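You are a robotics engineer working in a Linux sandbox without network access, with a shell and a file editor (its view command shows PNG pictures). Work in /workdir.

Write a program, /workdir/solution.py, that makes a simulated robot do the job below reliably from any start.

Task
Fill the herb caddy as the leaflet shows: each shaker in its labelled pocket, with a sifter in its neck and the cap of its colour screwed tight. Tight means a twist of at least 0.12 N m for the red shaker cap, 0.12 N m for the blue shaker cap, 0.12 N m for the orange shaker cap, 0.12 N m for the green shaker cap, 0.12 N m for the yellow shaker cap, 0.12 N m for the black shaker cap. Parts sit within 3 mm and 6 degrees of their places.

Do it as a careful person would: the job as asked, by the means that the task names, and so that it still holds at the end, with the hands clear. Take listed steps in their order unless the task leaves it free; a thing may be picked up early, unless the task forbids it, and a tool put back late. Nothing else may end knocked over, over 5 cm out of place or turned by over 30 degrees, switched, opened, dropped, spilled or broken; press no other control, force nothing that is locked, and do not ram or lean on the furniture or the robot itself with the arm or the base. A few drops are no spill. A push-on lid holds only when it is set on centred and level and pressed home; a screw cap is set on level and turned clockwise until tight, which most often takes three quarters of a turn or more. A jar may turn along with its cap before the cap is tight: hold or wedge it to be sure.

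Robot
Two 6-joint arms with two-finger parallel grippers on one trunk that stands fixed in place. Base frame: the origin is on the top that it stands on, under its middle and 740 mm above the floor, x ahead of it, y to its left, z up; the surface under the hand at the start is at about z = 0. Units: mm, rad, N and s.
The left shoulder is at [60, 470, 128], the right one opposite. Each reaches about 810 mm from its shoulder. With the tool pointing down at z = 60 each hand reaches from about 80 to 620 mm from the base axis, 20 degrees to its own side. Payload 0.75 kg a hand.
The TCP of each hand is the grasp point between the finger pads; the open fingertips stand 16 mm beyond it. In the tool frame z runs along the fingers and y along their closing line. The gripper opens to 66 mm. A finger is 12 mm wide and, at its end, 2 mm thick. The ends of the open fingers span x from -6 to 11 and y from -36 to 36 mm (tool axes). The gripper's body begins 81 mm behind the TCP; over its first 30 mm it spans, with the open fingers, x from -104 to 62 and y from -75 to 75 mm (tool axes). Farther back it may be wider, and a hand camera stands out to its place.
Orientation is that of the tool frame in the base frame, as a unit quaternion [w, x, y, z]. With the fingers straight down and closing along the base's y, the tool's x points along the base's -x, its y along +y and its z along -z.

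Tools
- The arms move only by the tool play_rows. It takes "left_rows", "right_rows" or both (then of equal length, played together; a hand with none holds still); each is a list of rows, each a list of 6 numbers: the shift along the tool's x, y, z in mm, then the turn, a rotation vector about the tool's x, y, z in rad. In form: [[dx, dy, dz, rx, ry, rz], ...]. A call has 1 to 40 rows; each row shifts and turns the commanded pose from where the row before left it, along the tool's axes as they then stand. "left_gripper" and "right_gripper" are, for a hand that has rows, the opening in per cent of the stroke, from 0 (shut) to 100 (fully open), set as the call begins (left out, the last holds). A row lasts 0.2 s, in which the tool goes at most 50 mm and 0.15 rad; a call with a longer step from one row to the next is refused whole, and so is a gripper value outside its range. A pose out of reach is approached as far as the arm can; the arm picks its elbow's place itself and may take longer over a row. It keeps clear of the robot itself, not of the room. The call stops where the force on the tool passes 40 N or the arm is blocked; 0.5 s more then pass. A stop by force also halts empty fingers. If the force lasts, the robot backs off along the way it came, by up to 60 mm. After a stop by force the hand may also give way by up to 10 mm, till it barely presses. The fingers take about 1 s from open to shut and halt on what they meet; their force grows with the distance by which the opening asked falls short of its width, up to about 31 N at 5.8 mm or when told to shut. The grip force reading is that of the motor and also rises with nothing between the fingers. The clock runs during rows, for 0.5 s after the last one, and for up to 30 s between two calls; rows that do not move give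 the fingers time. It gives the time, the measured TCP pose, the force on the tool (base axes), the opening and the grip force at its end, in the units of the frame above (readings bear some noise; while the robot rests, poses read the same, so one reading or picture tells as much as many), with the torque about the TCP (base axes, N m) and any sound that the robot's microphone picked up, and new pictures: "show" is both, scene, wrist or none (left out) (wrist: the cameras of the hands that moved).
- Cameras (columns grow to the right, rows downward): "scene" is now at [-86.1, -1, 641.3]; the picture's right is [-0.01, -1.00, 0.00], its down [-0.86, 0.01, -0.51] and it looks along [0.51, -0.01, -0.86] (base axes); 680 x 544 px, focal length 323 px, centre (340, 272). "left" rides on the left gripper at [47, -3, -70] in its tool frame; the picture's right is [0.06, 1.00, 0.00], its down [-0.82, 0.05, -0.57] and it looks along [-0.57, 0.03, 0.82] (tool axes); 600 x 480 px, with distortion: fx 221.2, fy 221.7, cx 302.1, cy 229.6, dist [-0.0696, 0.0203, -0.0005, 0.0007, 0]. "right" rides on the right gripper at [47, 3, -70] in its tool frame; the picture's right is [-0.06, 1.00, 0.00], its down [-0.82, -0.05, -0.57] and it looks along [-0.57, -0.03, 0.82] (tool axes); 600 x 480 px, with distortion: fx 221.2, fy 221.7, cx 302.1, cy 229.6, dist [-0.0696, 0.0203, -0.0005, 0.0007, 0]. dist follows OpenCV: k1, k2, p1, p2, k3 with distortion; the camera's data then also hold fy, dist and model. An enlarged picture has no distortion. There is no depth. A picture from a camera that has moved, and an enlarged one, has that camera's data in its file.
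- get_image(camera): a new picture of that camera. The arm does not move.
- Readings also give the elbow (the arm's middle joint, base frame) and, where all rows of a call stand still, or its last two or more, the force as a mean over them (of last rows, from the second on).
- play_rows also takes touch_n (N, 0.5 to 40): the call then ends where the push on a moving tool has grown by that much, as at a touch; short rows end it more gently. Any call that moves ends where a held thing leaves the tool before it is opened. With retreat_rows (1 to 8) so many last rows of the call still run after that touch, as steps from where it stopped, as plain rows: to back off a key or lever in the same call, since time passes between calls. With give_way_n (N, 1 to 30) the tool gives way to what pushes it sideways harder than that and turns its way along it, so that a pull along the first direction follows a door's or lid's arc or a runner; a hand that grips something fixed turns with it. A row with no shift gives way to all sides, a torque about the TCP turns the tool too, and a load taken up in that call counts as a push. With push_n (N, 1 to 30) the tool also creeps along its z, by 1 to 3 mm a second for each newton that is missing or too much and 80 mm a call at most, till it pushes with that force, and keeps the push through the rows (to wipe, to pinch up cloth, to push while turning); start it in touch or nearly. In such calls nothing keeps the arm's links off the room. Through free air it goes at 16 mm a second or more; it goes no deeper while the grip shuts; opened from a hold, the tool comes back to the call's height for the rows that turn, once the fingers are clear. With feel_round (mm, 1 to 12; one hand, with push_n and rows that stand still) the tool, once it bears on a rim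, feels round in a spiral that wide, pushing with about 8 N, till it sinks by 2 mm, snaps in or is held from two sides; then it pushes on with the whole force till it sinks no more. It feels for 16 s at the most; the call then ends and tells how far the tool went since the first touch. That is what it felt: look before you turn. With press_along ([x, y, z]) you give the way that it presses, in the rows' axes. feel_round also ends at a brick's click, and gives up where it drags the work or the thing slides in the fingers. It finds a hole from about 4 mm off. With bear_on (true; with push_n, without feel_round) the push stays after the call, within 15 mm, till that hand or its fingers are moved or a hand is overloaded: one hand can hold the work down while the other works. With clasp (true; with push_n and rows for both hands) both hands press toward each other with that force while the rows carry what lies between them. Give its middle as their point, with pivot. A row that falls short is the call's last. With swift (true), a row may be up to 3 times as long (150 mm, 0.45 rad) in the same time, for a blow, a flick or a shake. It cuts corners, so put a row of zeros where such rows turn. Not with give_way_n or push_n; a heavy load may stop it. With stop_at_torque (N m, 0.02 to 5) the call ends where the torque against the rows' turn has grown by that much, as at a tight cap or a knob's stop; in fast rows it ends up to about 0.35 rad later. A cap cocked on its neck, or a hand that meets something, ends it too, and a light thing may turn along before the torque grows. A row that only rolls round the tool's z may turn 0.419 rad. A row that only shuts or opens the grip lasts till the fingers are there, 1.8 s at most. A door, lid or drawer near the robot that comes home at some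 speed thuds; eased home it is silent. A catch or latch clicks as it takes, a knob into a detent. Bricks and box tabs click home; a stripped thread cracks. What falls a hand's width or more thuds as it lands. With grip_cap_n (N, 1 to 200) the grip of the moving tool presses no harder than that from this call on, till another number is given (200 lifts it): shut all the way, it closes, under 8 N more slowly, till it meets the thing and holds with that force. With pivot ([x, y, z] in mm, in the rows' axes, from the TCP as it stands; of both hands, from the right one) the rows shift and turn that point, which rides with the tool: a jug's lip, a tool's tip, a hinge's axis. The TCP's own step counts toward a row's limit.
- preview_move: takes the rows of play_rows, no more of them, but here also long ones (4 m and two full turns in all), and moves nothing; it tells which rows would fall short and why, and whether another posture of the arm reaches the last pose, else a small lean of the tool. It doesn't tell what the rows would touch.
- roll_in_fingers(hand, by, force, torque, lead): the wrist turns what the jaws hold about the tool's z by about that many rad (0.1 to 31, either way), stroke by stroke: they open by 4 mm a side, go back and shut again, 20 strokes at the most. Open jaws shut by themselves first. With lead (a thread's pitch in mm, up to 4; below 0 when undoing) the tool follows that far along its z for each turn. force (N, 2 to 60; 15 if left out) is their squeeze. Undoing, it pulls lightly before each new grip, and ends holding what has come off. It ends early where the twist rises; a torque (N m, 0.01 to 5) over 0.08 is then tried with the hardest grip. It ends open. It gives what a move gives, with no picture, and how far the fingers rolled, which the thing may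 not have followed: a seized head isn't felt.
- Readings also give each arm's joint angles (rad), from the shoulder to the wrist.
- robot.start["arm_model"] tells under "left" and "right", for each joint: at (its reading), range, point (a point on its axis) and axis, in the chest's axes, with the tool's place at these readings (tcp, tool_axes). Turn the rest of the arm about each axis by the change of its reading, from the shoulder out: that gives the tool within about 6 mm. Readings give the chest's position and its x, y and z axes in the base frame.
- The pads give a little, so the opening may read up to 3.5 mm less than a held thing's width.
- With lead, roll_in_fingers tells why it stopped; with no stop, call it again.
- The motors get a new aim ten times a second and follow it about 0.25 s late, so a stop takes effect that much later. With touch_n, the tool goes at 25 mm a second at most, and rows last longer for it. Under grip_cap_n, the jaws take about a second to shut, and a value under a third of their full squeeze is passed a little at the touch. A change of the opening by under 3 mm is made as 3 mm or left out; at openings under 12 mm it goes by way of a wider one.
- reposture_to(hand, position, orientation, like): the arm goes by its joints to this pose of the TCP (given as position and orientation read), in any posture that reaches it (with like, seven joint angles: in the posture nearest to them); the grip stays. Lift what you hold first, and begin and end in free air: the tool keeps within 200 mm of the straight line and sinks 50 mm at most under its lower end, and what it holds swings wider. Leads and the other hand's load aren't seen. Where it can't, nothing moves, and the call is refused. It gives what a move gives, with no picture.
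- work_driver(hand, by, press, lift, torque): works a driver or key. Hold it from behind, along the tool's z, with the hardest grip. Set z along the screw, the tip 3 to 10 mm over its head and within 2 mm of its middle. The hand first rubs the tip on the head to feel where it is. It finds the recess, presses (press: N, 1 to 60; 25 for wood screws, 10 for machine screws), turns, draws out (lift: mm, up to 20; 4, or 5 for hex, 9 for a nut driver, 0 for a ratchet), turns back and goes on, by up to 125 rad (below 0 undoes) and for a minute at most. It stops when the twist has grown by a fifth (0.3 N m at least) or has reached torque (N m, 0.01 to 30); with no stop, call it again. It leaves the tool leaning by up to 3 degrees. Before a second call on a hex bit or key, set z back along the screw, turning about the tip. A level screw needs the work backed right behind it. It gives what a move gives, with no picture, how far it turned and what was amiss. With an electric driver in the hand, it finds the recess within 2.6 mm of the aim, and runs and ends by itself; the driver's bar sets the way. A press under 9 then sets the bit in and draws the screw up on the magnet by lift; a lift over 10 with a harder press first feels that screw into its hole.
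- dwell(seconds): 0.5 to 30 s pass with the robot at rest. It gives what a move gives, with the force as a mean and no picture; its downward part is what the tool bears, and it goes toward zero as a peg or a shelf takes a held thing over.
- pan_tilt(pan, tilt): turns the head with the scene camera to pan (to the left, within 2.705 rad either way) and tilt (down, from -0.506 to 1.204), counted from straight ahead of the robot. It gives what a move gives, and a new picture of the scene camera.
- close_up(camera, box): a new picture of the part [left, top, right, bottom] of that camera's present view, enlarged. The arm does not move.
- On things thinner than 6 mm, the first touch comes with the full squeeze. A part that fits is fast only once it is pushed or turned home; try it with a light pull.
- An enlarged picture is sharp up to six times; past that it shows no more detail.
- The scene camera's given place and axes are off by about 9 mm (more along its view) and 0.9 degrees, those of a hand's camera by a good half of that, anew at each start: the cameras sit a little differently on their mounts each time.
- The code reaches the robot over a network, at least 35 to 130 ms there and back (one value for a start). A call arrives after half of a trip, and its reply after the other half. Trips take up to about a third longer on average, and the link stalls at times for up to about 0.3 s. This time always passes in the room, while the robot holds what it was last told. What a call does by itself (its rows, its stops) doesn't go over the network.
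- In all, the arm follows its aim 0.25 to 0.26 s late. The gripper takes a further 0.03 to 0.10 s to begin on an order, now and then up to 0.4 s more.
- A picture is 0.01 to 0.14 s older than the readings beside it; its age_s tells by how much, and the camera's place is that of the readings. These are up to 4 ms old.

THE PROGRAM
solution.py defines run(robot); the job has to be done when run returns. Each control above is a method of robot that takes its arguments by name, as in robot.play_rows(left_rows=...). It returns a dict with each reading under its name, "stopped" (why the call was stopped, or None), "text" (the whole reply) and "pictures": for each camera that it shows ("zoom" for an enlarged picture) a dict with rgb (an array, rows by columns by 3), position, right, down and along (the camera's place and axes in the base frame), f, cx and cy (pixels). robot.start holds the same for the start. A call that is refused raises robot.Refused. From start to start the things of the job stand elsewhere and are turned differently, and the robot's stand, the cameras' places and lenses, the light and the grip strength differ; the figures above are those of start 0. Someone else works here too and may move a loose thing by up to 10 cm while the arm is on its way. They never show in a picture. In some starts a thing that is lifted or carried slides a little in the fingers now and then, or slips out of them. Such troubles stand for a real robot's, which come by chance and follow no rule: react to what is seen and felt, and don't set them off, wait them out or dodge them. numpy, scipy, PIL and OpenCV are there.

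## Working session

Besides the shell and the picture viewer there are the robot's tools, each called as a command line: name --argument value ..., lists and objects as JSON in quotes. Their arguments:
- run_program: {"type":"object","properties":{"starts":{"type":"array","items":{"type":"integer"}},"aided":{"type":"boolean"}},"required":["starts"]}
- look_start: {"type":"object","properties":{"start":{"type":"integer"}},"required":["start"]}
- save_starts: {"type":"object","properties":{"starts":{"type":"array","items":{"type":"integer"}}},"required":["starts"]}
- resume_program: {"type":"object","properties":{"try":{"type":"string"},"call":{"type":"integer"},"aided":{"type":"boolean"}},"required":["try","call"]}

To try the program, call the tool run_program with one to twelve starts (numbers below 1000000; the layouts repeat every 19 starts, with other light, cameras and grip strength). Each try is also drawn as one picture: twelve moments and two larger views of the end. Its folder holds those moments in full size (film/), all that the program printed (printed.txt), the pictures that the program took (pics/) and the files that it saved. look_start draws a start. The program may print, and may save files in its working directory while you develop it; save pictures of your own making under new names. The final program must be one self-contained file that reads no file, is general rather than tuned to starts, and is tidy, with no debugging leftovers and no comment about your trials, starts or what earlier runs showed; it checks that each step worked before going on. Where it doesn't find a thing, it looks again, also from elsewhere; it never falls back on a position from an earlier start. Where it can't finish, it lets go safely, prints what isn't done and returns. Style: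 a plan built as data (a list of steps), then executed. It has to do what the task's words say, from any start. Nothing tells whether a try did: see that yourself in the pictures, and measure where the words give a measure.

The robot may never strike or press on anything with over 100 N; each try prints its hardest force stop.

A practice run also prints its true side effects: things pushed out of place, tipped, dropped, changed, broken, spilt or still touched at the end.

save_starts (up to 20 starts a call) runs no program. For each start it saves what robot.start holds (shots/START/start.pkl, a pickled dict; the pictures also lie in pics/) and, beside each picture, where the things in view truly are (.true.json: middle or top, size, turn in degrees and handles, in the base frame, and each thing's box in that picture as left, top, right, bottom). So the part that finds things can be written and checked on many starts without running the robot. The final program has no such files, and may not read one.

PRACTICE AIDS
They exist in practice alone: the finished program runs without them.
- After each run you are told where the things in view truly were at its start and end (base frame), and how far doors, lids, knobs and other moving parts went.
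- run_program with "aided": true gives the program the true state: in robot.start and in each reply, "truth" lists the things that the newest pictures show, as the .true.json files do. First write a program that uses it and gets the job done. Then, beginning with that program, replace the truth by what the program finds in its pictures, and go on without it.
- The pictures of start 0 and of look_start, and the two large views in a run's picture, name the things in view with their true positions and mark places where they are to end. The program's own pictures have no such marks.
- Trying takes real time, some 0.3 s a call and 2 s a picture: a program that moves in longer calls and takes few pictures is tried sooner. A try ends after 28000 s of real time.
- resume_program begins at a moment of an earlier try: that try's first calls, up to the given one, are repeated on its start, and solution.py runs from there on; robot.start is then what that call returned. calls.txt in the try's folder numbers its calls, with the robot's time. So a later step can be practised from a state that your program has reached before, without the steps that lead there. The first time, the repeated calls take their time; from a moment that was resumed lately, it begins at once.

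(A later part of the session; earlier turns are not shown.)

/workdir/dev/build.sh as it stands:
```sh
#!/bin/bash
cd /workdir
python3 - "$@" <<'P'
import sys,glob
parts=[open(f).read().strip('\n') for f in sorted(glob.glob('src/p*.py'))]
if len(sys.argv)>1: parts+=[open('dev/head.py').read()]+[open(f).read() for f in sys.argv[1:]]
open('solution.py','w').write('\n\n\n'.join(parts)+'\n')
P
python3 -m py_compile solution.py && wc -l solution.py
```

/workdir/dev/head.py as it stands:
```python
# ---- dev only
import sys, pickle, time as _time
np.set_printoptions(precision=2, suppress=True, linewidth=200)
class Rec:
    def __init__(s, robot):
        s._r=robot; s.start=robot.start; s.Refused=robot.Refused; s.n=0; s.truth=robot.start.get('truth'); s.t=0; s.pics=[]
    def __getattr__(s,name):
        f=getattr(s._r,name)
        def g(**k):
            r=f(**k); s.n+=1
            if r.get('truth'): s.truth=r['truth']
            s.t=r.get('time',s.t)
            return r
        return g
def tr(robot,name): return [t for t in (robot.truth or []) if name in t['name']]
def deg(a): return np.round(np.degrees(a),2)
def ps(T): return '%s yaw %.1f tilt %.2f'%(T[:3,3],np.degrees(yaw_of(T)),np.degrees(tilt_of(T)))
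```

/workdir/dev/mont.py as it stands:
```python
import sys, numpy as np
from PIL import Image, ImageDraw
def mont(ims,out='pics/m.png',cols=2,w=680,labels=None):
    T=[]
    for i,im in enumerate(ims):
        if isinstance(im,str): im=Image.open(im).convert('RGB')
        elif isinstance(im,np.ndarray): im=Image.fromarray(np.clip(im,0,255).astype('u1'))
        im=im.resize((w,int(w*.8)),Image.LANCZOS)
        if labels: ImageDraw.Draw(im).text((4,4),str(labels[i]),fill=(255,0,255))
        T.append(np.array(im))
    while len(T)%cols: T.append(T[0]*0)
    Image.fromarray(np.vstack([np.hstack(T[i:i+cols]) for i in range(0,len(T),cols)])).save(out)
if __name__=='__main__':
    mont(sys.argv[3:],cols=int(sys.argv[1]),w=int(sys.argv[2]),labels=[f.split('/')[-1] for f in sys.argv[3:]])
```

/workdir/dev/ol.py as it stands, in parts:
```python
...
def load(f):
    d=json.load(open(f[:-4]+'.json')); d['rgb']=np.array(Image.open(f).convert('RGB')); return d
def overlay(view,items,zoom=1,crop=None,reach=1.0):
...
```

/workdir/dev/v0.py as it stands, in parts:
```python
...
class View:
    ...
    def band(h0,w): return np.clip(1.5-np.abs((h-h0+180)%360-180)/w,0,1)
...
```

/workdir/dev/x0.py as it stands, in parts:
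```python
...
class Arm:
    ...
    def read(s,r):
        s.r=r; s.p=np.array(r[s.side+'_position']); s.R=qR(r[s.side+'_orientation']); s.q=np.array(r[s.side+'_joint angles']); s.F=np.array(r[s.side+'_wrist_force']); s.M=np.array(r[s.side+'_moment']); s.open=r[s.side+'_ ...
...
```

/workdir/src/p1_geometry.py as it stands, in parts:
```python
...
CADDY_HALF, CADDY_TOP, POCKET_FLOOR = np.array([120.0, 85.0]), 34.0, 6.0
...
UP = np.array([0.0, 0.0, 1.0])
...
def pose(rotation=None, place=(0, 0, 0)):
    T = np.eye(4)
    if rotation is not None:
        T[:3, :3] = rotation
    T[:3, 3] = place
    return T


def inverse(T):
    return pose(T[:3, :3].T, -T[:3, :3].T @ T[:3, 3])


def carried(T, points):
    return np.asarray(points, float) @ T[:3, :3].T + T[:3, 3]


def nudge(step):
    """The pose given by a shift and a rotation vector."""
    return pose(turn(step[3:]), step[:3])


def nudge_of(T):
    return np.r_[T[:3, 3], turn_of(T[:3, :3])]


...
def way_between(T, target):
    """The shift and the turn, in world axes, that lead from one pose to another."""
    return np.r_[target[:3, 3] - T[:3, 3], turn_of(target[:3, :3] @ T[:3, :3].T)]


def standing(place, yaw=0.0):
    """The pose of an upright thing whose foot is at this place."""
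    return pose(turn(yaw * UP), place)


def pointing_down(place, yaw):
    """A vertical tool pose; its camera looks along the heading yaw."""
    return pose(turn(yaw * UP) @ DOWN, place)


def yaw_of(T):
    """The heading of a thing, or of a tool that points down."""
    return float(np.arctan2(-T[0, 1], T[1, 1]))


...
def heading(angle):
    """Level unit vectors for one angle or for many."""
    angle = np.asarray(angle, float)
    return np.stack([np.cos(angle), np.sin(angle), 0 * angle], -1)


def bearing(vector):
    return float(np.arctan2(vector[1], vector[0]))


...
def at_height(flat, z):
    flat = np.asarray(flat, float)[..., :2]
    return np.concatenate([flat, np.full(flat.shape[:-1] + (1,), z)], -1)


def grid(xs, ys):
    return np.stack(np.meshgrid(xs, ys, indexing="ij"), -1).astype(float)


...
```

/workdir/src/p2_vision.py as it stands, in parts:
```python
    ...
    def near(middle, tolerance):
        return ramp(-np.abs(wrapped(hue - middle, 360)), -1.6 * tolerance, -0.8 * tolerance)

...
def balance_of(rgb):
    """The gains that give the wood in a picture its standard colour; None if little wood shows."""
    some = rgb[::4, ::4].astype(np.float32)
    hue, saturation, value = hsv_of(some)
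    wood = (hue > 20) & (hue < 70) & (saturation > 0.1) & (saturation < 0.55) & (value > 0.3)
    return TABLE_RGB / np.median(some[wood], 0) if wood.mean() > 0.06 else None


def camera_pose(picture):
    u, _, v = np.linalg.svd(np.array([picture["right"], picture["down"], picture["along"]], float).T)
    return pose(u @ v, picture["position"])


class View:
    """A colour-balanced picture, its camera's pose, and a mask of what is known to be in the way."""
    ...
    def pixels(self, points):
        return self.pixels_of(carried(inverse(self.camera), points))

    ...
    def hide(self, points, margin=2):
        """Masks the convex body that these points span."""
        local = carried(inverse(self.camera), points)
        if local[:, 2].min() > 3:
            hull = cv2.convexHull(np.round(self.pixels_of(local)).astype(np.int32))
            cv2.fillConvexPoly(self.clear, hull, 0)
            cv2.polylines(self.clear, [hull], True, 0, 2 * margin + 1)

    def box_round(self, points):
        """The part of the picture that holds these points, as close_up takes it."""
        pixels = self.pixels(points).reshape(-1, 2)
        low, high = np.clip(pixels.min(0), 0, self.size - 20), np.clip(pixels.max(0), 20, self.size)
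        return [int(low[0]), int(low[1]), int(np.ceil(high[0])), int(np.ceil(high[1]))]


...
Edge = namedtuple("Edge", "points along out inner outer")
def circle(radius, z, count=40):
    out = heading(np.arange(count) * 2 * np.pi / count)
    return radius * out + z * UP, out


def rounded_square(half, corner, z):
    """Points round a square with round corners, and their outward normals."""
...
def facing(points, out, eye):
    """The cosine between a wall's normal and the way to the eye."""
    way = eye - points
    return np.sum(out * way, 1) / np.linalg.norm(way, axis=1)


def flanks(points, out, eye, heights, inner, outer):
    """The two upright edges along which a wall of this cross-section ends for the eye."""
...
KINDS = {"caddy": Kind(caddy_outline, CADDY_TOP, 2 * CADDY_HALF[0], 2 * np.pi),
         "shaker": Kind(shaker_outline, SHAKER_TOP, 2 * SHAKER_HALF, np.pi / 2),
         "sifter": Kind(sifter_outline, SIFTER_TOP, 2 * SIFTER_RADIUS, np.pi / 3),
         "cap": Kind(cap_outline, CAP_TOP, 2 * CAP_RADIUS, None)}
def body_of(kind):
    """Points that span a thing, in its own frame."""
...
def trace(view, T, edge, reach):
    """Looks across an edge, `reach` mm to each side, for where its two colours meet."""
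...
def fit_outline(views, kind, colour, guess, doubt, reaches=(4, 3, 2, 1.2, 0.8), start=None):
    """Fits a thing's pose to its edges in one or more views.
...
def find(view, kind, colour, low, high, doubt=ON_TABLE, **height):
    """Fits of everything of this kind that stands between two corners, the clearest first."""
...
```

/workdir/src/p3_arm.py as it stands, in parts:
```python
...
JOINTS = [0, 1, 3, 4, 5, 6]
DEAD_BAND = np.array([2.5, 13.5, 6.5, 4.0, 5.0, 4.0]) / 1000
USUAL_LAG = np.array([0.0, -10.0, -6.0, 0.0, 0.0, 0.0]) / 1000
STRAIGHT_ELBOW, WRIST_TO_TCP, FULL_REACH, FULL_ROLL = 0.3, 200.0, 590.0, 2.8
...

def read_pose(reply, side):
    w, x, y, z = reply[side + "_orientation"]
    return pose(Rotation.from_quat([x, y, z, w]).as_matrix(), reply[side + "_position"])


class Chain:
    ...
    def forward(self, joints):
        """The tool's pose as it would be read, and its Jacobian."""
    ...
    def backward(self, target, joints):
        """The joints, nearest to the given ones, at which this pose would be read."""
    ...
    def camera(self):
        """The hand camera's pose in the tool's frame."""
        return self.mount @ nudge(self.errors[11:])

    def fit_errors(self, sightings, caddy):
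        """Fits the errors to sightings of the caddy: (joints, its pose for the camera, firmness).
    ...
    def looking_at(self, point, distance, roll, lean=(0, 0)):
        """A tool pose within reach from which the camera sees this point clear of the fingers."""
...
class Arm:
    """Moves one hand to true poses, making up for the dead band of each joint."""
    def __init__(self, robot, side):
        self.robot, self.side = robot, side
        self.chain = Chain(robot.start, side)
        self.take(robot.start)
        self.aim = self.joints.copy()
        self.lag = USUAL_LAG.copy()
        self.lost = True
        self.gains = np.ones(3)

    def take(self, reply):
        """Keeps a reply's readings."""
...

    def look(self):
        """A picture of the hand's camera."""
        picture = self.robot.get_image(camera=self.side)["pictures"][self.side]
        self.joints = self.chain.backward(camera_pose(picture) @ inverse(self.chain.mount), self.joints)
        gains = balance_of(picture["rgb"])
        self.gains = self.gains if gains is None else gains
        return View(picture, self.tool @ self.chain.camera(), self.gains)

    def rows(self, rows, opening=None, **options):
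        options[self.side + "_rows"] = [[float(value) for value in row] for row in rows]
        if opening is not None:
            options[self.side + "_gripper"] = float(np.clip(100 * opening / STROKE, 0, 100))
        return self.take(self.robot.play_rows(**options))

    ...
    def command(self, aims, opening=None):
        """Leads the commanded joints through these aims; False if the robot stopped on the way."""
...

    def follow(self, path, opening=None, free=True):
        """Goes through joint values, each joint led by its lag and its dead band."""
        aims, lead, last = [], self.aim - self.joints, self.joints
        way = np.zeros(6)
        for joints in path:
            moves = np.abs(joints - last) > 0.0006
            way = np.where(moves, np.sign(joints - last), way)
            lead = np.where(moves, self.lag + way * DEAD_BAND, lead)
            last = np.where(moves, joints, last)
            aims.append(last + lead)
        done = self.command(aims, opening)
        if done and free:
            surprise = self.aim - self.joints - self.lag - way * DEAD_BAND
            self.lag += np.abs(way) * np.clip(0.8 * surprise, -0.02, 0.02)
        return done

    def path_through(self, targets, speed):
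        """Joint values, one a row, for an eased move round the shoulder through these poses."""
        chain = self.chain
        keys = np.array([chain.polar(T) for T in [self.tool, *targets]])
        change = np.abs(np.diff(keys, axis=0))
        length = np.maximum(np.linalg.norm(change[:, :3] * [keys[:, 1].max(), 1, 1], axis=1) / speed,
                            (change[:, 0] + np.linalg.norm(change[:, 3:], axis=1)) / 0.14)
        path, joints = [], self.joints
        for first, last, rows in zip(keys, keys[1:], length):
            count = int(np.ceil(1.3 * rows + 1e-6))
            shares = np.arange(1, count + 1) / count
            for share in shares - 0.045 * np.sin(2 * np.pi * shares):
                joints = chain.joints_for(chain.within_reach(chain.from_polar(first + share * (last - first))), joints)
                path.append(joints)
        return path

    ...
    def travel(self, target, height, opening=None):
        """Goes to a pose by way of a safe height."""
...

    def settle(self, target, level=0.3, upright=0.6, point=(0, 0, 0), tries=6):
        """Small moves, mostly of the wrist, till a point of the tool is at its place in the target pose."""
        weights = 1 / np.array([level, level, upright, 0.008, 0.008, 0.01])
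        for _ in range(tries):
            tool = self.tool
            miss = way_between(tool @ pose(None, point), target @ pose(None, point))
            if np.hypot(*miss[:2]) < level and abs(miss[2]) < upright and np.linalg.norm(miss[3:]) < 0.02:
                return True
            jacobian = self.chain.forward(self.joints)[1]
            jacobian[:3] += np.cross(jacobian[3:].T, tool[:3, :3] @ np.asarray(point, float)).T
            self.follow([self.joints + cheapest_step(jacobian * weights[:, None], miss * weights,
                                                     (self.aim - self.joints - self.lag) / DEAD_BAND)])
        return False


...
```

View /workdir/pics/m.png

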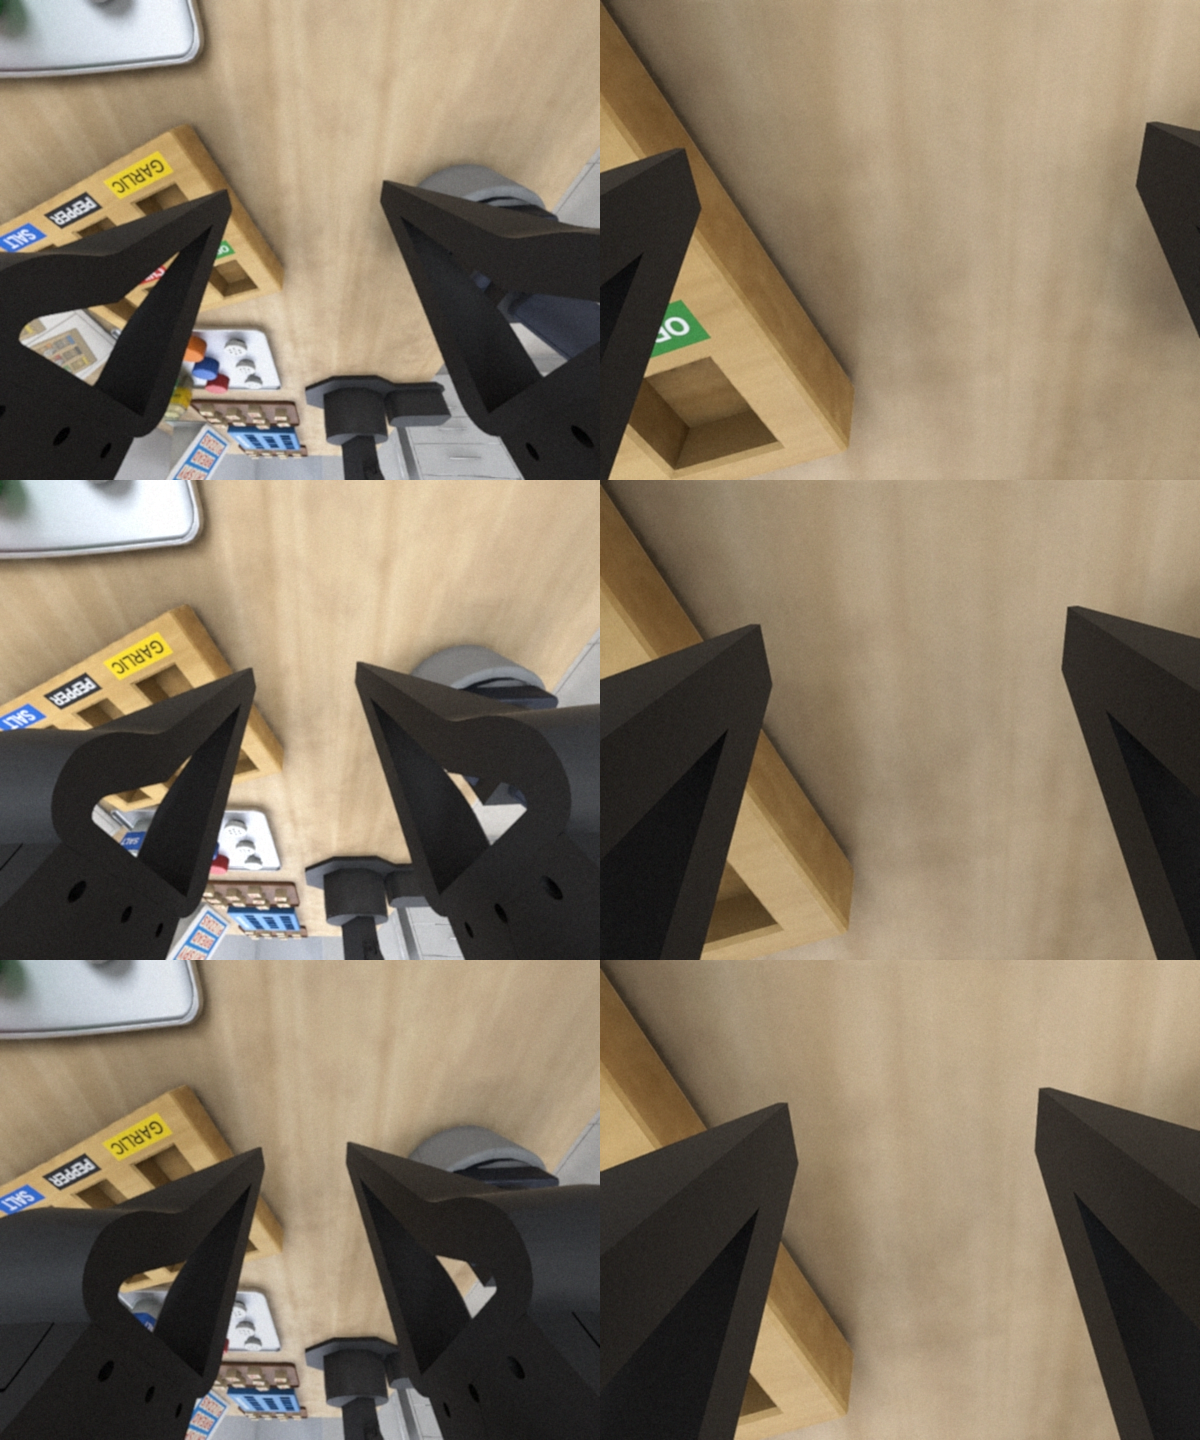

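```bash
cd /workdir && cat > dev/t4.py <<'E'
exec(open('/workdir/dev/ol.py').read())
def corners(z):
    g=cv2.GaussianBlur(z['rgb'].astype('f4').mean(2),(0,0),1.0)
    m=(g<80).astype('u1'); m=cv2.morphologyEx(m,cv2.MORPH_OPEN,np.ones((3,3)))
    cs,_=cv2.findContours(m,cv2.RETR_EXTERNAL,cv2.CHAIN_APPROX_NONE); cs=sorted(cs,key=cv2.contourArea)[-2:]
    cs=sorted(cs,key=lambda c:c[:,0,0].mean()); out=[]
    for s,c in zip((-1,1),cs):
        c=c[:,0].astype(float); A=c[np.argmax(-c[:,1]-s*c[:,0]*.8)]; near=c[(np.linalg.norm(c-A,axis=1)<90)]
        B=near[np.argmax(-s*near[:,0]*1.0+near[:,1]*.08)]
        out.append((A,B))
    return out
for st in (0,2,3):
  o=pickle.load(open(f'/workdir/runs/009_start{st}/log.pkl','rb'))
  for s in ('right','left'):
    cam=o[s]['mount']@nudge(o[s]['errors'][11:]); obs=[]
    for op,p,z in o[s]['pics'][:4]:
        v=View(z,cam@inverse(camera_pose(p))@camera_pose(z),[1,1,1]); obs.append((op,v,corners(z)))
    def res(x):
        return np.concatenate([v.pixels(np.array([x[3*k],x[6]+sg*(op/2+x[3*k+1]),x[3*k+2]]))-C[i][k] for op,v,C in obs for i,sg in enumerate((-1,1)) for k in (0,1)])
    r=least_squares(res,[6,0,16,-6,0,16,0],loss='soft_l1'); print(st,s,r.x,'rms',np.sqrt(np.mean(res(r.x)**2)).round(2),'med',np.median(abs(res(r.x))).round(2),'cam err',o[s]['errors'][11:14], nudge_of(inverse(camera_pose(p))@camera_pose(z)))
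E
python3 dev/t4.py
```

```text
0 right [ 7.33  0.58 15.47 -2.59  0.4  15.15 -0.26] rms 67.68 med 0.9 cam err [-0.79  1.76  0.29] [ 0.  0.  0.  0. -0.  0.]
0 left [ 8.    0.3  16.04 -1.96  0.19 15.56  0.21] rms 1.49 med 0.66 cam err [ 1.05 -0.37  2.78] [ 0.  0.  0.  0. -0. -0.]
2 right [ 8.22  0.3  16.12 -1.7   0.1  15.18 -1.16] rms 0.98 med 0.57 cam err [-0.07 -0.6  -4.85] [ 0.  0.  0.  0. -0.  0.]
2 left [ 8.06  0.29 14.58 -1.8   0.37 14.9  -0.08] rms 1.57 med 0.59 cam err [1.17 2.08 5.29] [ 0.  0.  0.  0. -0. -0.]
3 right [ 9.1   0.07 16.14 -1.2   0.06 16.45 -1.11] rms 1.24 med 0.39 cam err [-4.86  3.91 -3.84] [ 0.  0.  0.  0.  0. -0.]
3 left [ 8.27  0.11 15.73 -1.43 -0.08 15.04 -0.68] rms 0.84 med 0.38 cam err [-2.12  2.55  3.18] [ 0.  0.  0.  0. -0.  0.]
```

```bash
cd /workdir && cat > dev/t5.py <<'E'
exec(open('/workdir/dev/ol.py').read())
o=pickle.load(open(f'/workdir/runs/009_start0/log.pkl','rb')); s='right'
cam=o[s]['mount']@nudge(o[s]['errors'][11:])
V=[(op,View(p,cam,[1,1,1])) for op,p,z in o[s]['pics']]
for name,px in dict(knee=[(125,232),(155,231),(170,230)],base=[(165,422),(197,422),(210,422)],low=[(112,480),(158,480),(175,480)]).items():
    r=least_squares(lambda x: np.concatenate([v.pixels(np.array([x[0],-op/2-x[1],x[2]]))-p for (op,v),p in zip(V,px)]),[0,0,0]); print(name,r.x,r.fun)
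FINGER=np.array([(8.5,0,16),(8.5,2.5,16),(-2,0,16),(17,18,-8),(22,45,-32),(-18,0,-45),(-18,0,-62),(10,60,-62)],float)
ims=[]
for s in ('right','left'):
  cam=o[s]['mount']@nudge(o[s]['errors'][11:])
  for op,p,z in [o[s]['pics'][i] for i in (0,2)]:
    v=View(p,cam,[1.3,1.3,1.3]); v.image+=40
    for sg in (-1,1): v.hide((FINGER+[0,op/2,0])*[1,sg,1])
    ims.append(overlay(v,[]))
mont(ims,w=600)
E
python3 dev/t5.py
```

```text
knee [  8.93  23.34 -17.58] [-0.43  0.16  1.54 -0.3  -1.11  0.14]
base [-42.43  14.71 -51.84] [-0.09 -0.47  0.35  0.12 -0.26  0.34]
low [-29.22  14.07 -65.21] [ 0.06  0.84 -0.08 -0.38  0.06 -0.49]
```

View /workdir/pics/m.png

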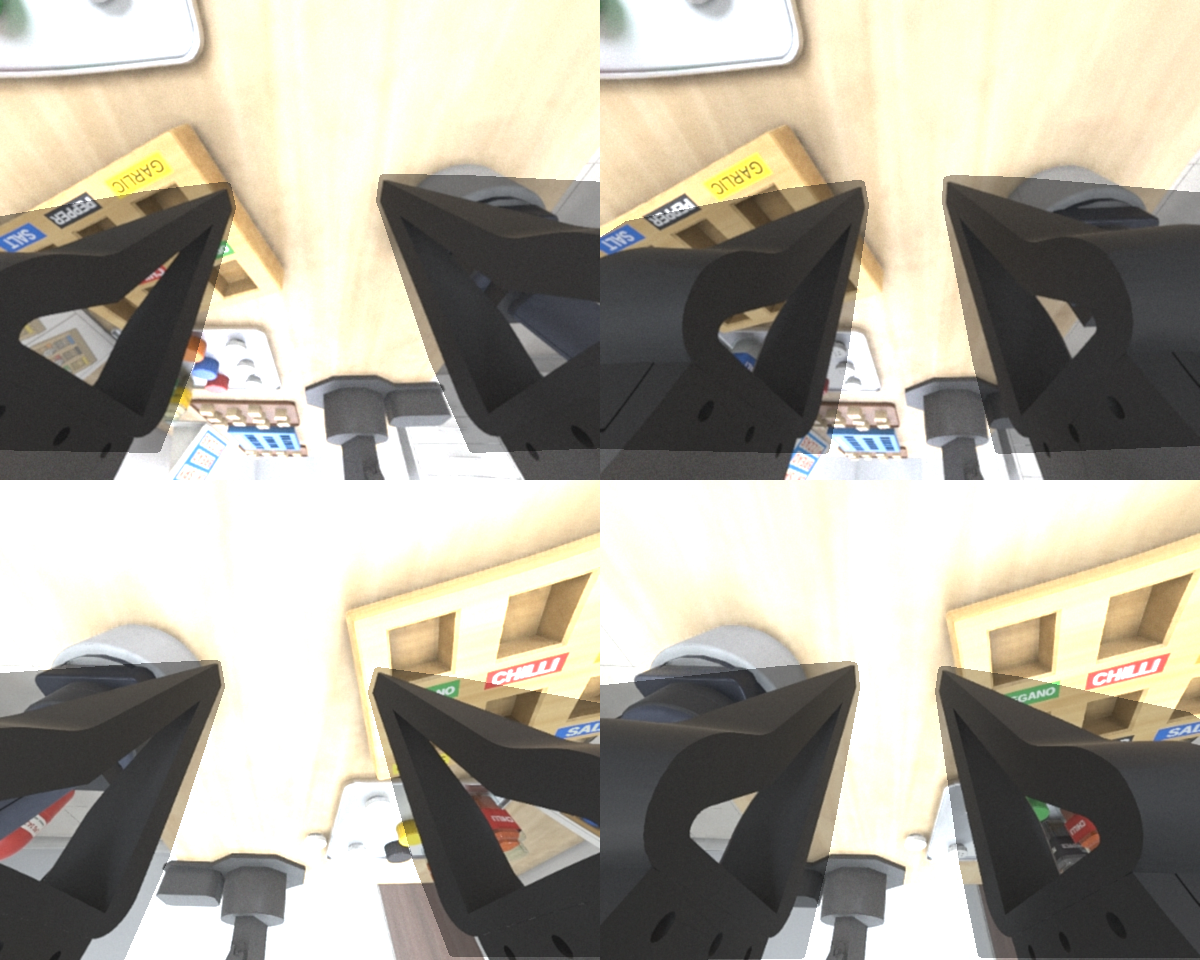

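```bash
cd /workdir && python3 dev/mont.py 2 680 runs/005_start1/pics/004_zoom.png runs/005_start1/pics/006_zoom.png runs/005_start1/pics/020_zoom.png runs/005_start1/pics/030_zoom.png
```

```text
(no output)
```

View /workdir/pics/m.png

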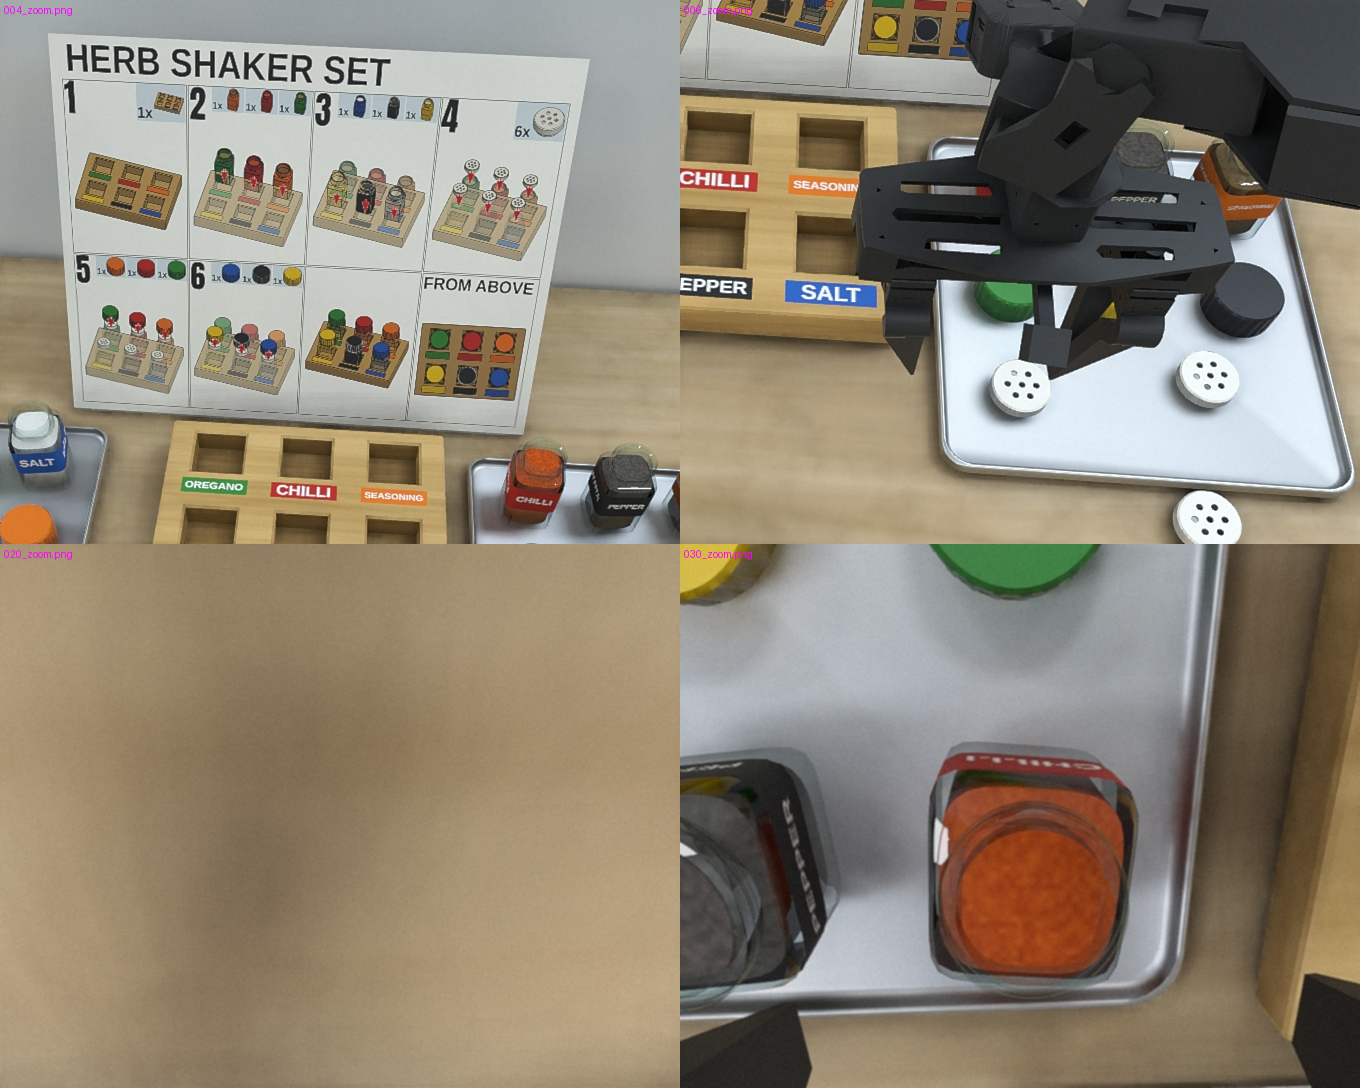

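```bash
cd /workdir && python3 - <<'E'
p='/workdir/src/p3_arm.py'; s=open(p).read()
a=s.index('    def look(self):'); b=s.index('    def rows(self, rows')
s=s[:a]+'''    def look(self, points=None):
        """A picture of the hand's camera with the fingers masked; given points, a close-up of them."""
        if points is None:
            picture = self.robot.get_image(camera=self.side)["pictures"][self.side]
            gains = balance_of(picture["rgb"])
            self.gains = self.gains if gains is None else gains
        else:
            self.lens.camera = self.tool @ self.chain.camera()
            picture = self.robot.close_up(camera=self.side, box=self.lens.box_round(points))["pictures"]["zoom"]
        self.joints = self.chain.backward(camera_pose(picture) @ inverse(self.chain.mount), self.joints)
        view = View(picture, self.tool @ self.chain.camera(), self.gains)
        for piece in fingers(self.opening):
            view.hide(carried(self.tool, piece))
        return view

'''+s[b:]
s=s.replace('''        self.gains = np.ones(3)
''','''        self.gains = np.ones(3)
        self.lens = View(robot.start["pictures"][side], np.eye(4), self.gains)
''')
s=s.replace('''def read_pose(''','''def fingers(opening):
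    """Convex pieces that cover both fingers as the hand's camera sees them, in the tool's frame."""
    pieces = ([(8.5, 0, 16), (8.5, 2.5, 16), (-2, 0, 16), (9, 23, -18), (-42, 14, -52)],
              [(9, 23, -18), (9, 110, -22), (-42, 14, -52), (-29, 13, -67), (9, 110, -67)])
    return [(np.array(piece) + [0, opening / 2, 0]) * [1, side, 1] for piece in pieces for side in (-1, 1)]


def read_pose(''')
a=s.index('    def follow(self'); b=s.index('    def path_through')
s=s[:a]+'''    def follow(self, path, opening=None, free=True):
        """Goes through joint values, each joint led by its lag and, while it moves, by its dead band."""
        aims, last, way = [], self.joints, np.zeros(6)
        for joints in path:
            moves = np.abs(joints - last) > 0.0008
            way = np.where(moves, np.sign(joints - last), way)
            last = np.where(moves, joints, last)
            aims.append(last + self.lag + way * DEAD_BAND)
        done = self.command(aims, opening)
        if done and free:
            self.lag += np.abs(way) * np.clip(0.4 * (last - self.joints), -0.02, 0.02)
        return done

'''+s[b:]
a=s.index('    def settle(self')
s=s[:a]+'''    def settle(self, target, point=(0, 0, 0), level=0.8, upright=1.2, tries=7):
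        """Small moves of few joints, till a point of the tool is at its place in the target pose."""
        weights = 1 / np.array([level, level, upright, 0.017, 0.017, 0.025])
        for left in range(tries, -1, -1):
            tool = self.tool
            miss = weights * way_between(tool @ pose(None, point), target @ pose(None, point))
            if max(np.hypot(*miss[:2]), np.hypot(*miss[3:5]), *np.abs(miss[[2, 5]])) < 1:
                return True
            if left:
                jacobian = self.chain.forward(self.joints)[1]
                jacobian[:3] += np.cross(jacobian[3:].T, tool[:3, :3] @ np.asarray(point, float)).T
                self.follow([self.joints + surest_step(jacobian * weights[:, None], miss)])
        return False


def surest_step(jacobian, miss):
    """The joint step that mends a miss best, given that each joint that moves stops a little off."""
    best, least = None, np.inf
    for count in range(1, 64):
        used = np.array([count >> i & 1 for i in range(6)], bool)
        step = np.zeros(6)
        step[used] = np.linalg.lstsq(jacobian[:, used], miss, rcond=None)[0]
        cost = np.sum((jacobian @ step - miss) ** 2) + np.sum((jacobian * used * SCATTER) ** 2)
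        if cost < least:
            best, least = step, cost
    return best
'''
s=s.replace('''USUAL_LAG = np.array([0.0, -10.0, -6.0, 0.0, 0.0, 0.0]) / 1000''','''USUAL_LAG = np.array([0.0, -16.0, -7.0, 0.0, 0.0, 0.0]) / 1000
SCATTER = np.array([1.2, 2.0, 3.0, 2.0, 2.5, 2.0]) / 1000''')
s=s.replace("DEAD_BAND = np.array([2.5, 13.5, 6.5, 4.0, 5.0, 4.0])","DEAD_BAND = np.array([2.5, 13.0, 5.5, 3.0, 3.5, 3.0])")
open(p,'w').write(s)
E
cat > dev/e3.py <<'E'
VIEWS=[(190,0,(0,0)),(230,-0.9,(0,0.25)),(200,-1.8,(0,0)),(240,-2.6,(0.2,-0.2)),(180,-0.3,(-0.2,-0.25)),(240,0.8,(0.35,0)),(190,1.6,(0,0.15)),(230,2.6,(0,0))]
def run(robot):
    robot=Rec(robot); sys.stdout=open('out.txt','w',buffering=1); t0=_time.time()
    arms={s:Arm(robot,s) for s in ('right','left')}
    def park(a): a.travel(pointing_down((300,np.sign(a.chain.shoulder[1])*400,220),bearing(np.array([300,np.sign(a.chain.shoulder[1])*400,0])-a.chain.shoulder)),200)
    for a in arms.values(): park(a)
    p=robot.get_image(camera='scene')['pictures']['scene']; full=View(p,camera_pose(p),balance_of(p['rgb']))
    z=robot.close_up(camera='scene',box=full.box_round(at_height(grid([130,520],[-240,220]),20)))['pictures']['zoom']
    v=View(z,camera_pose(z),balance_of(z['rgb']))
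    f=find(v,'caddy',None,(150,-200),(500,200),doubt=(30,30,10,.02,.02,.2))[0]
    caddy=standing(at_height(f.pose[:3,3],0),yaw_of(f.pose)); fix=caddy@inverse(f.pose)
    out={'views':[],'caddy':caddy}
    def keep(tag,v,a=None,**k):
        v.maps={}; v.image=v.image.astype('f2'); v.clear=v.clear.astype('u1'); out['views'].append(dict(tag=tag,view=v,tool=a and a.tool,opening=a and a.opening,**k))
    for ys in ([100,480],[-480,-100]):
        z=robot.close_up(camera='scene',box=full.box_round(at_height(grid([90,540],ys),20)))['pictures']['zoom']
        keep('scene',View(z,fix@camera_pose(z),balance_of(z['rgb'])))
    T0=robot.start['truth']; tc=[t for t in T0 if 'caddy' in t['name']][0]; off=caddy[:3,3]-at_height(tc['centre'],0)
    for s,a in arms.items():
        S=[]
        for d,roll,lean in VIEWS:
            T=a.chain.looking_at(caddy[:3,3]+CADDY_TOP*UP,d,roll,lean); a.travel(T,110)
            v=a.look(); f=find(v,'caddy',None,caddy[:2,3]-50,caddy[:2,3]+50,doubt=(30,30,15,.1,.1,.2))[0]
            S.append((a.joints,inverse(v.camera)@f.pose,f.firmness)); w=a.chain.fit_errors(S,caddy)
        print('errors',w,a.chain.errors*np.r_[[1000]*8,[1]*6,[1000]*3])
        sg=np.sign(a.chain.shoulder[1]); names=dict(garlic='yellow',oregano='green',salt='blue',chilli='red',pepper='black',seasoning='orange')
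        for t in T0:
            if t['centre'][1]*sg<100 or not t['name'].endswith('shaker'): continue
            c=names[t['name'].split()[0]]; P=standing(at_height(t['centre']+off,4),np.radians(t['yaw']))
            for yaw,back,h in ((0,45,125),(-sg*np.pi/2,0,125),(-sg*np.pi/2,0,100)):
                a.travel(pointing_down(at_height(P[:3,3]-back*heading(yaw),h),yaw),100)
                keep('jar',a.look(),a,colour=c,pose=P); keep('jarzoom',a.look(carried(P,body_of('shaker')*1.2)),a,colour=c,pose=P)
            T=pointing_down(at_height(P[:3,3],100),yaw); n=robot.n; ok=a.settle(T); print('settle',ok,robot.n-n,way_between(T,a.tool)*[1,1,1,57,57,57],a.lag*1000)
        park(a)
    pickle.dump([{k:(v.__dict__ if k=='view' else v) for k,v in d.items()} for d in out['views']],open('log.pkl','wb')); print('real',_time.time()-t0,'calls',robot.n)
E
dev/build.sh dev/e3.py
```

```text
881 solution.py
```

run_program --starts '[1]' --aided true

```text
start 1: the program ran to its end; ended at 147 s after 109 calls; force stops 0; side effects: none; picture: runs/011_start1/film.png
truly, at the start (base frame, mm): bamboo herb caddy middle [362.0, 15.0, 17.0], turned -90.0 degrees; garlic shaker middle [400.0, 388.0, 41.0], turned -94.0 degrees; white sifter middle [254.0, 387.0, 11.0], turned -89.0 degrees; oregano shaker middle [400.0, 316.0, 41.0], turned -85.0 degrees; white sifter middle [254.0, 315.0, 11.0], turned -89.0 degrees; salt shaker middle [401.0, 244.0, 41.0], turned -81.0 degrees; white sifter middle [255.0, 243.0, 11.0], turned -89.0 degrees; chilli shaker middle [394.0, -178.0, 41.0], turned -95.0 degrees; white sifter middle [248.0, -178.0, 11.0], turned -90.0 degrees; pepper shaker middle [394.0, -250.0, 41.0], turned -86.0 degrees; white sifter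 middle [263.0, -292.0, 11.0], turned -21.0 degrees; seasoning shaker middle [394.0, -322.0, 41.0], turned -82.0 degrees; white sifter middle [172.0, -279.0, 7.0], turned -27.0 degrees; red shaker cap middle [327.0, 388.0, 15.0], turned -89.0 degrees; blue shaker cap middle [327.0, 316.0, 15.0], turned -89.0 degrees; orange shaker cap middle [328.0, 244.0, 15.0], turned -89.0 degrees
truly, at the end (base frame, mm): bamboo herb caddy middle [362.0, 15.0, 17.0], turned -90.0 degrees; garlic shaker middle [400.0, 388.0, 41.0], turned -94.0 degrees; white sifter middle [254.0, 387.0, 11.0], turned -89.0 degrees; oregano shaker middle [400.0, 316.0, 41.0], turned -85.0 degrees; white sifter middle [254.0, 315.0, 11.0], turned -89.0 degrees; salt shaker middle [401.0, 244.0, 41.0], turned -81.0 degrees; white sifter middle [255.0, 243.0, 11.0], turned -89.0 degrees; chilli shaker middle [394.0, -178.0, 41.0], turned -95.0 degrees; white sifter middle [248.0, -178.0, 11.0], turned -90.0 degrees; pepper shaker middle [394.0, -250.0, 41.0], turned -86.0 degrees; white sifter middle [263.0, -292.0, 11.0], turned -21.0 degrees; seasoning shaker middle [394.0, -322.0, 41.0], turned -82.0 degrees; white sifter middle [172.0, -279.0, 7.0], turned -27.0 degrees; red shaker cap middle [327.0, 388.0, 15.0], turned -89.0 degrees; blue shaker cap middle [327.0, 316.0, 15.0], turned -89.0 degrees; orange shaker cap middle [328.0, 244.0, 15.0], turned -89.0 degrees
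```

```bash
cd /workdir && cat runs/011_start1/out.txt; cat >> dev/ol.py <<'E'
def views(f):
    L=pickle.load(open(f,'rb'))
    for d in L:
        v=View.__new__(View); v.__dict__.update(d['view']); v.image=v.image.astype('f4'); v.clear=v.clear.astype('f4'); d['view']=v
    return L
E
python3 - <<'E'
exec(open('/workdir/dev/ol.py').read())
L=views('runs/011_start1/log.pkl')
Z=[d for d in L if d['tag']=='jarzoom']
mont([overlay(d['view'],[]) for d in Z[:12]],cols=3,w=460)
E
```

```text
errors 2.0570944076630027 [-12.05  -6.55   2.83  48.25  -8.11 -61.71   4.12  -0.56   2.44   3.12  -2.07  -3.8   -0.11  -0.03   4.46   8.26   1.3 ]
settle True 3 [-0.38  0.32  0.19 -0.58  0.47 -0.18] [ -0.08 -16.78  -6.78   1.72  -2.61  -3.57]
settle True 4 [ 0.49  0.05  0.2  -0.16  0.07 -0.06] [ -0.33 -13.36  -6.2    2.78  -2.06  -2.1 ]
settle True 2 [ 0.16 -0.09  0.36 -0.38  0.27  0.08] [ -0.81 -13.25  -5.37   2.31  -2.04  -1.01]
errors 1.223003432124152 [-3.53  1.32 -0.25 10.86  1.45 23.21  1.53 -0.19  3.53  7.5  -1.09  1.32 -2.65 -4.89  6.15  5.09  1.26]
settle True 0 [-0.21 -0.05  0.29  0.04 -0.03 -0.28] [ -1.   -12.76  -9.91  -0.61  -0.18  -1.56]
settle True 0 [ 0.3  -0.56 -0.21  0.04 -0.02 -0.19] [ -2.43 -13.65  -8.16   0.58  -2.18  -0.39]
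settle True 2 [ 0.15 -0.41 -0.33 -0.25 -0.54 -0.03] [ -0.32 -13.72  -9.07   0.42   3.73   1.52]
real 131.37557172775269 calls 109
```

View /workdir/pics/m.png

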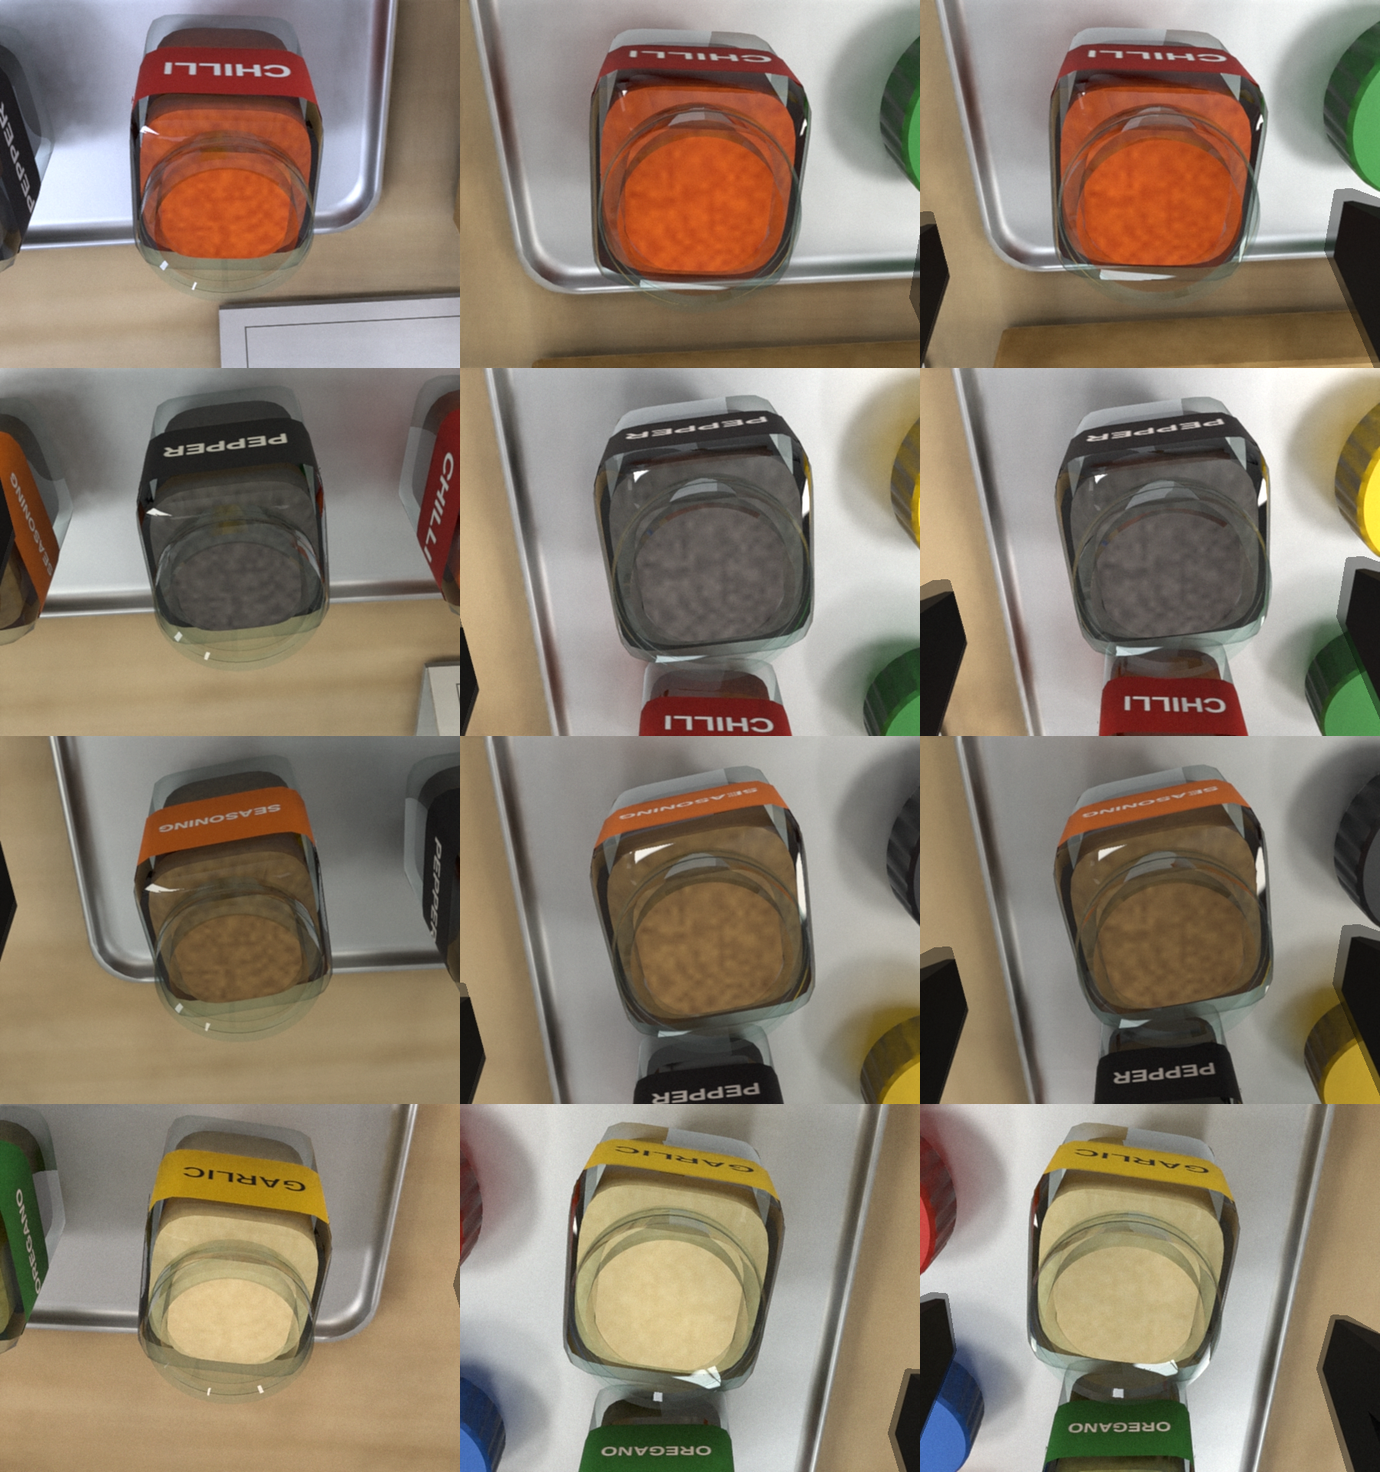

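```bash
cd /workdir && cat > dev/t6.py <<'E'
exec(open('/workdir/dev/ol.py').read())
L=views('runs/011_start1/log.pkl')
def outline(x):
    z0,z1,half,corner,hz,hh,hc=x
    def f(eye,colour):
        points,out=rounded_square(half,corner,0); edges=flanks(points,out,eye,np.linspace(z0+3,z1-3,8),colour,'not '+colour)
        for z,way in ((z0,-UP),(z1,UP)):
            seen=facing(points+z*UP,out,eye)>.1
            edges.append(Edge(points[seen]+z*UP,np.cross(UP,out[seen]),np.tile(way,(seen.sum(),1)),colour,'not '+colour))
        return edges
    return f
x=np.array([25,51,21,6,53,17.5,8.]); P={}
G={c:[d for d in L if d['tag']=='jarzoom' and d['colour']==c] for c in ('red','yellow','green','blue','orange')}
for it,reach in enumerate((3,2,1.5,1,.7)):
    KINDS['shaker']=KINDS['shaker']._replace(outline=outline(x)); obs=[]
    for c,D in G.items():
        if c not in P: P[c]=fit_outline([d['view'] for d in D],'shaker',c,D[0]['pose'],(8,8,.01,.001,.001,.2),(7,5,4,3)).pose
        for d in D:
            v=d['view']; eye=carried(inverse(P[c]),v.camera[:3,3])
            pts,out=rounded_square(x[2],x[3],0)
            for k,e in enumerate(outline(x)(eye,c)):
                tg,n,found,vis,sc=trace(v,P[c],e,reach)
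                idx=np.array([np.argmin(np.linalg.norm(pts[:,:2]-p[:2],axis=1)) for p in e.points]); obs.append((c,v,idx[found],((e.points[:,2]-x[0])/(x[1]-x[0]))[found],tg[found],n[found],sc[0]))
    C=list(G)
    def res(y):
        pts,_=rounded_square(y[2],y[3],0); o=[]
        for c,v,idx,sh,tg,n,sc in obs:
            i=4+3*C.index(c); T=P[c]@nudge(np.r_[y[i:i+2],0,0,0,y[i+2]/50]); o.append(np.sum((tg-v.pixels(carried(T,pts[idx]+np.outer(y[0]+sh*(y[1]-y[0]),UP))))*n,1)/sc)
        return np.concatenate(o)
    r=least_squares(res,np.r_[x[:4],np.zeros(15)],loss='cauchy',f_scale=.2); x[:4]=r.x[:4]
    for c in C: i=4+3*C.index(c); P[c]=P[c]@nudge(np.r_[r.x[i:i+2],0,0,0,r.x[i+2]/50])
    print(x,np.median(abs(r.fun)),len(r.fun))
for c in C: print(c,P[c][:3,3]-G[c][0]['pose'][:3,3],np.degrees(yaw_of(P[c])-yaw_of(G[c][0]['pose'])))
ims=[]
for c in ('red','blue'):
  for d in G[c]:
    v=d['view']; im=overlay(v,[('shaker',c,P[c])])
    for pts,col in ((rounded_square(x[2],x[3],x[1])[0],(255,255,0)),(rounded_square(17.5,7,55)[0],(0,255,0)),(circle(18,74)[0],(255,255,255))):
        for q in v.pixels(carried(P[c],pts)): cv2.circle(im,tuple(np.round(q).astype(int).tolist()),1,col,-1)
    ims.append(im)
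mont(ims,cols=3,w=520)
E
python3 dev/t6.py
```

```text
[26.34 52.29 21.13  7.04 53.   17.5   8.  ] 0.16875402598927744 644
[26.35 52.3  21.15  7.16 53.   17.5   8.  ] 0.14264764197320134 611
[26.38 52.34 21.16  7.22 53.   17.5   8.  ] 0.14203412248863437 608
[26.38 52.33 21.15  7.19 53.   17.5   8.  ] 0.14209626394046992 606
[26.39 52.35 21.15  7.2  53.   17.5   8.  ] 0.14114819755403907 604
red [-2.23  0.46  0.  ] -0.008598454933923949
yellow [-2.95  1.35 -0.  ] -0.9203990755576451
green [-2.5   1.02  0.  ] -0.7321852238576101
blue [-3.01  1.03  0.  ] -0.38447246339703395
orange [-1.85  0.37  0.  ] 0.1198786024258788
```

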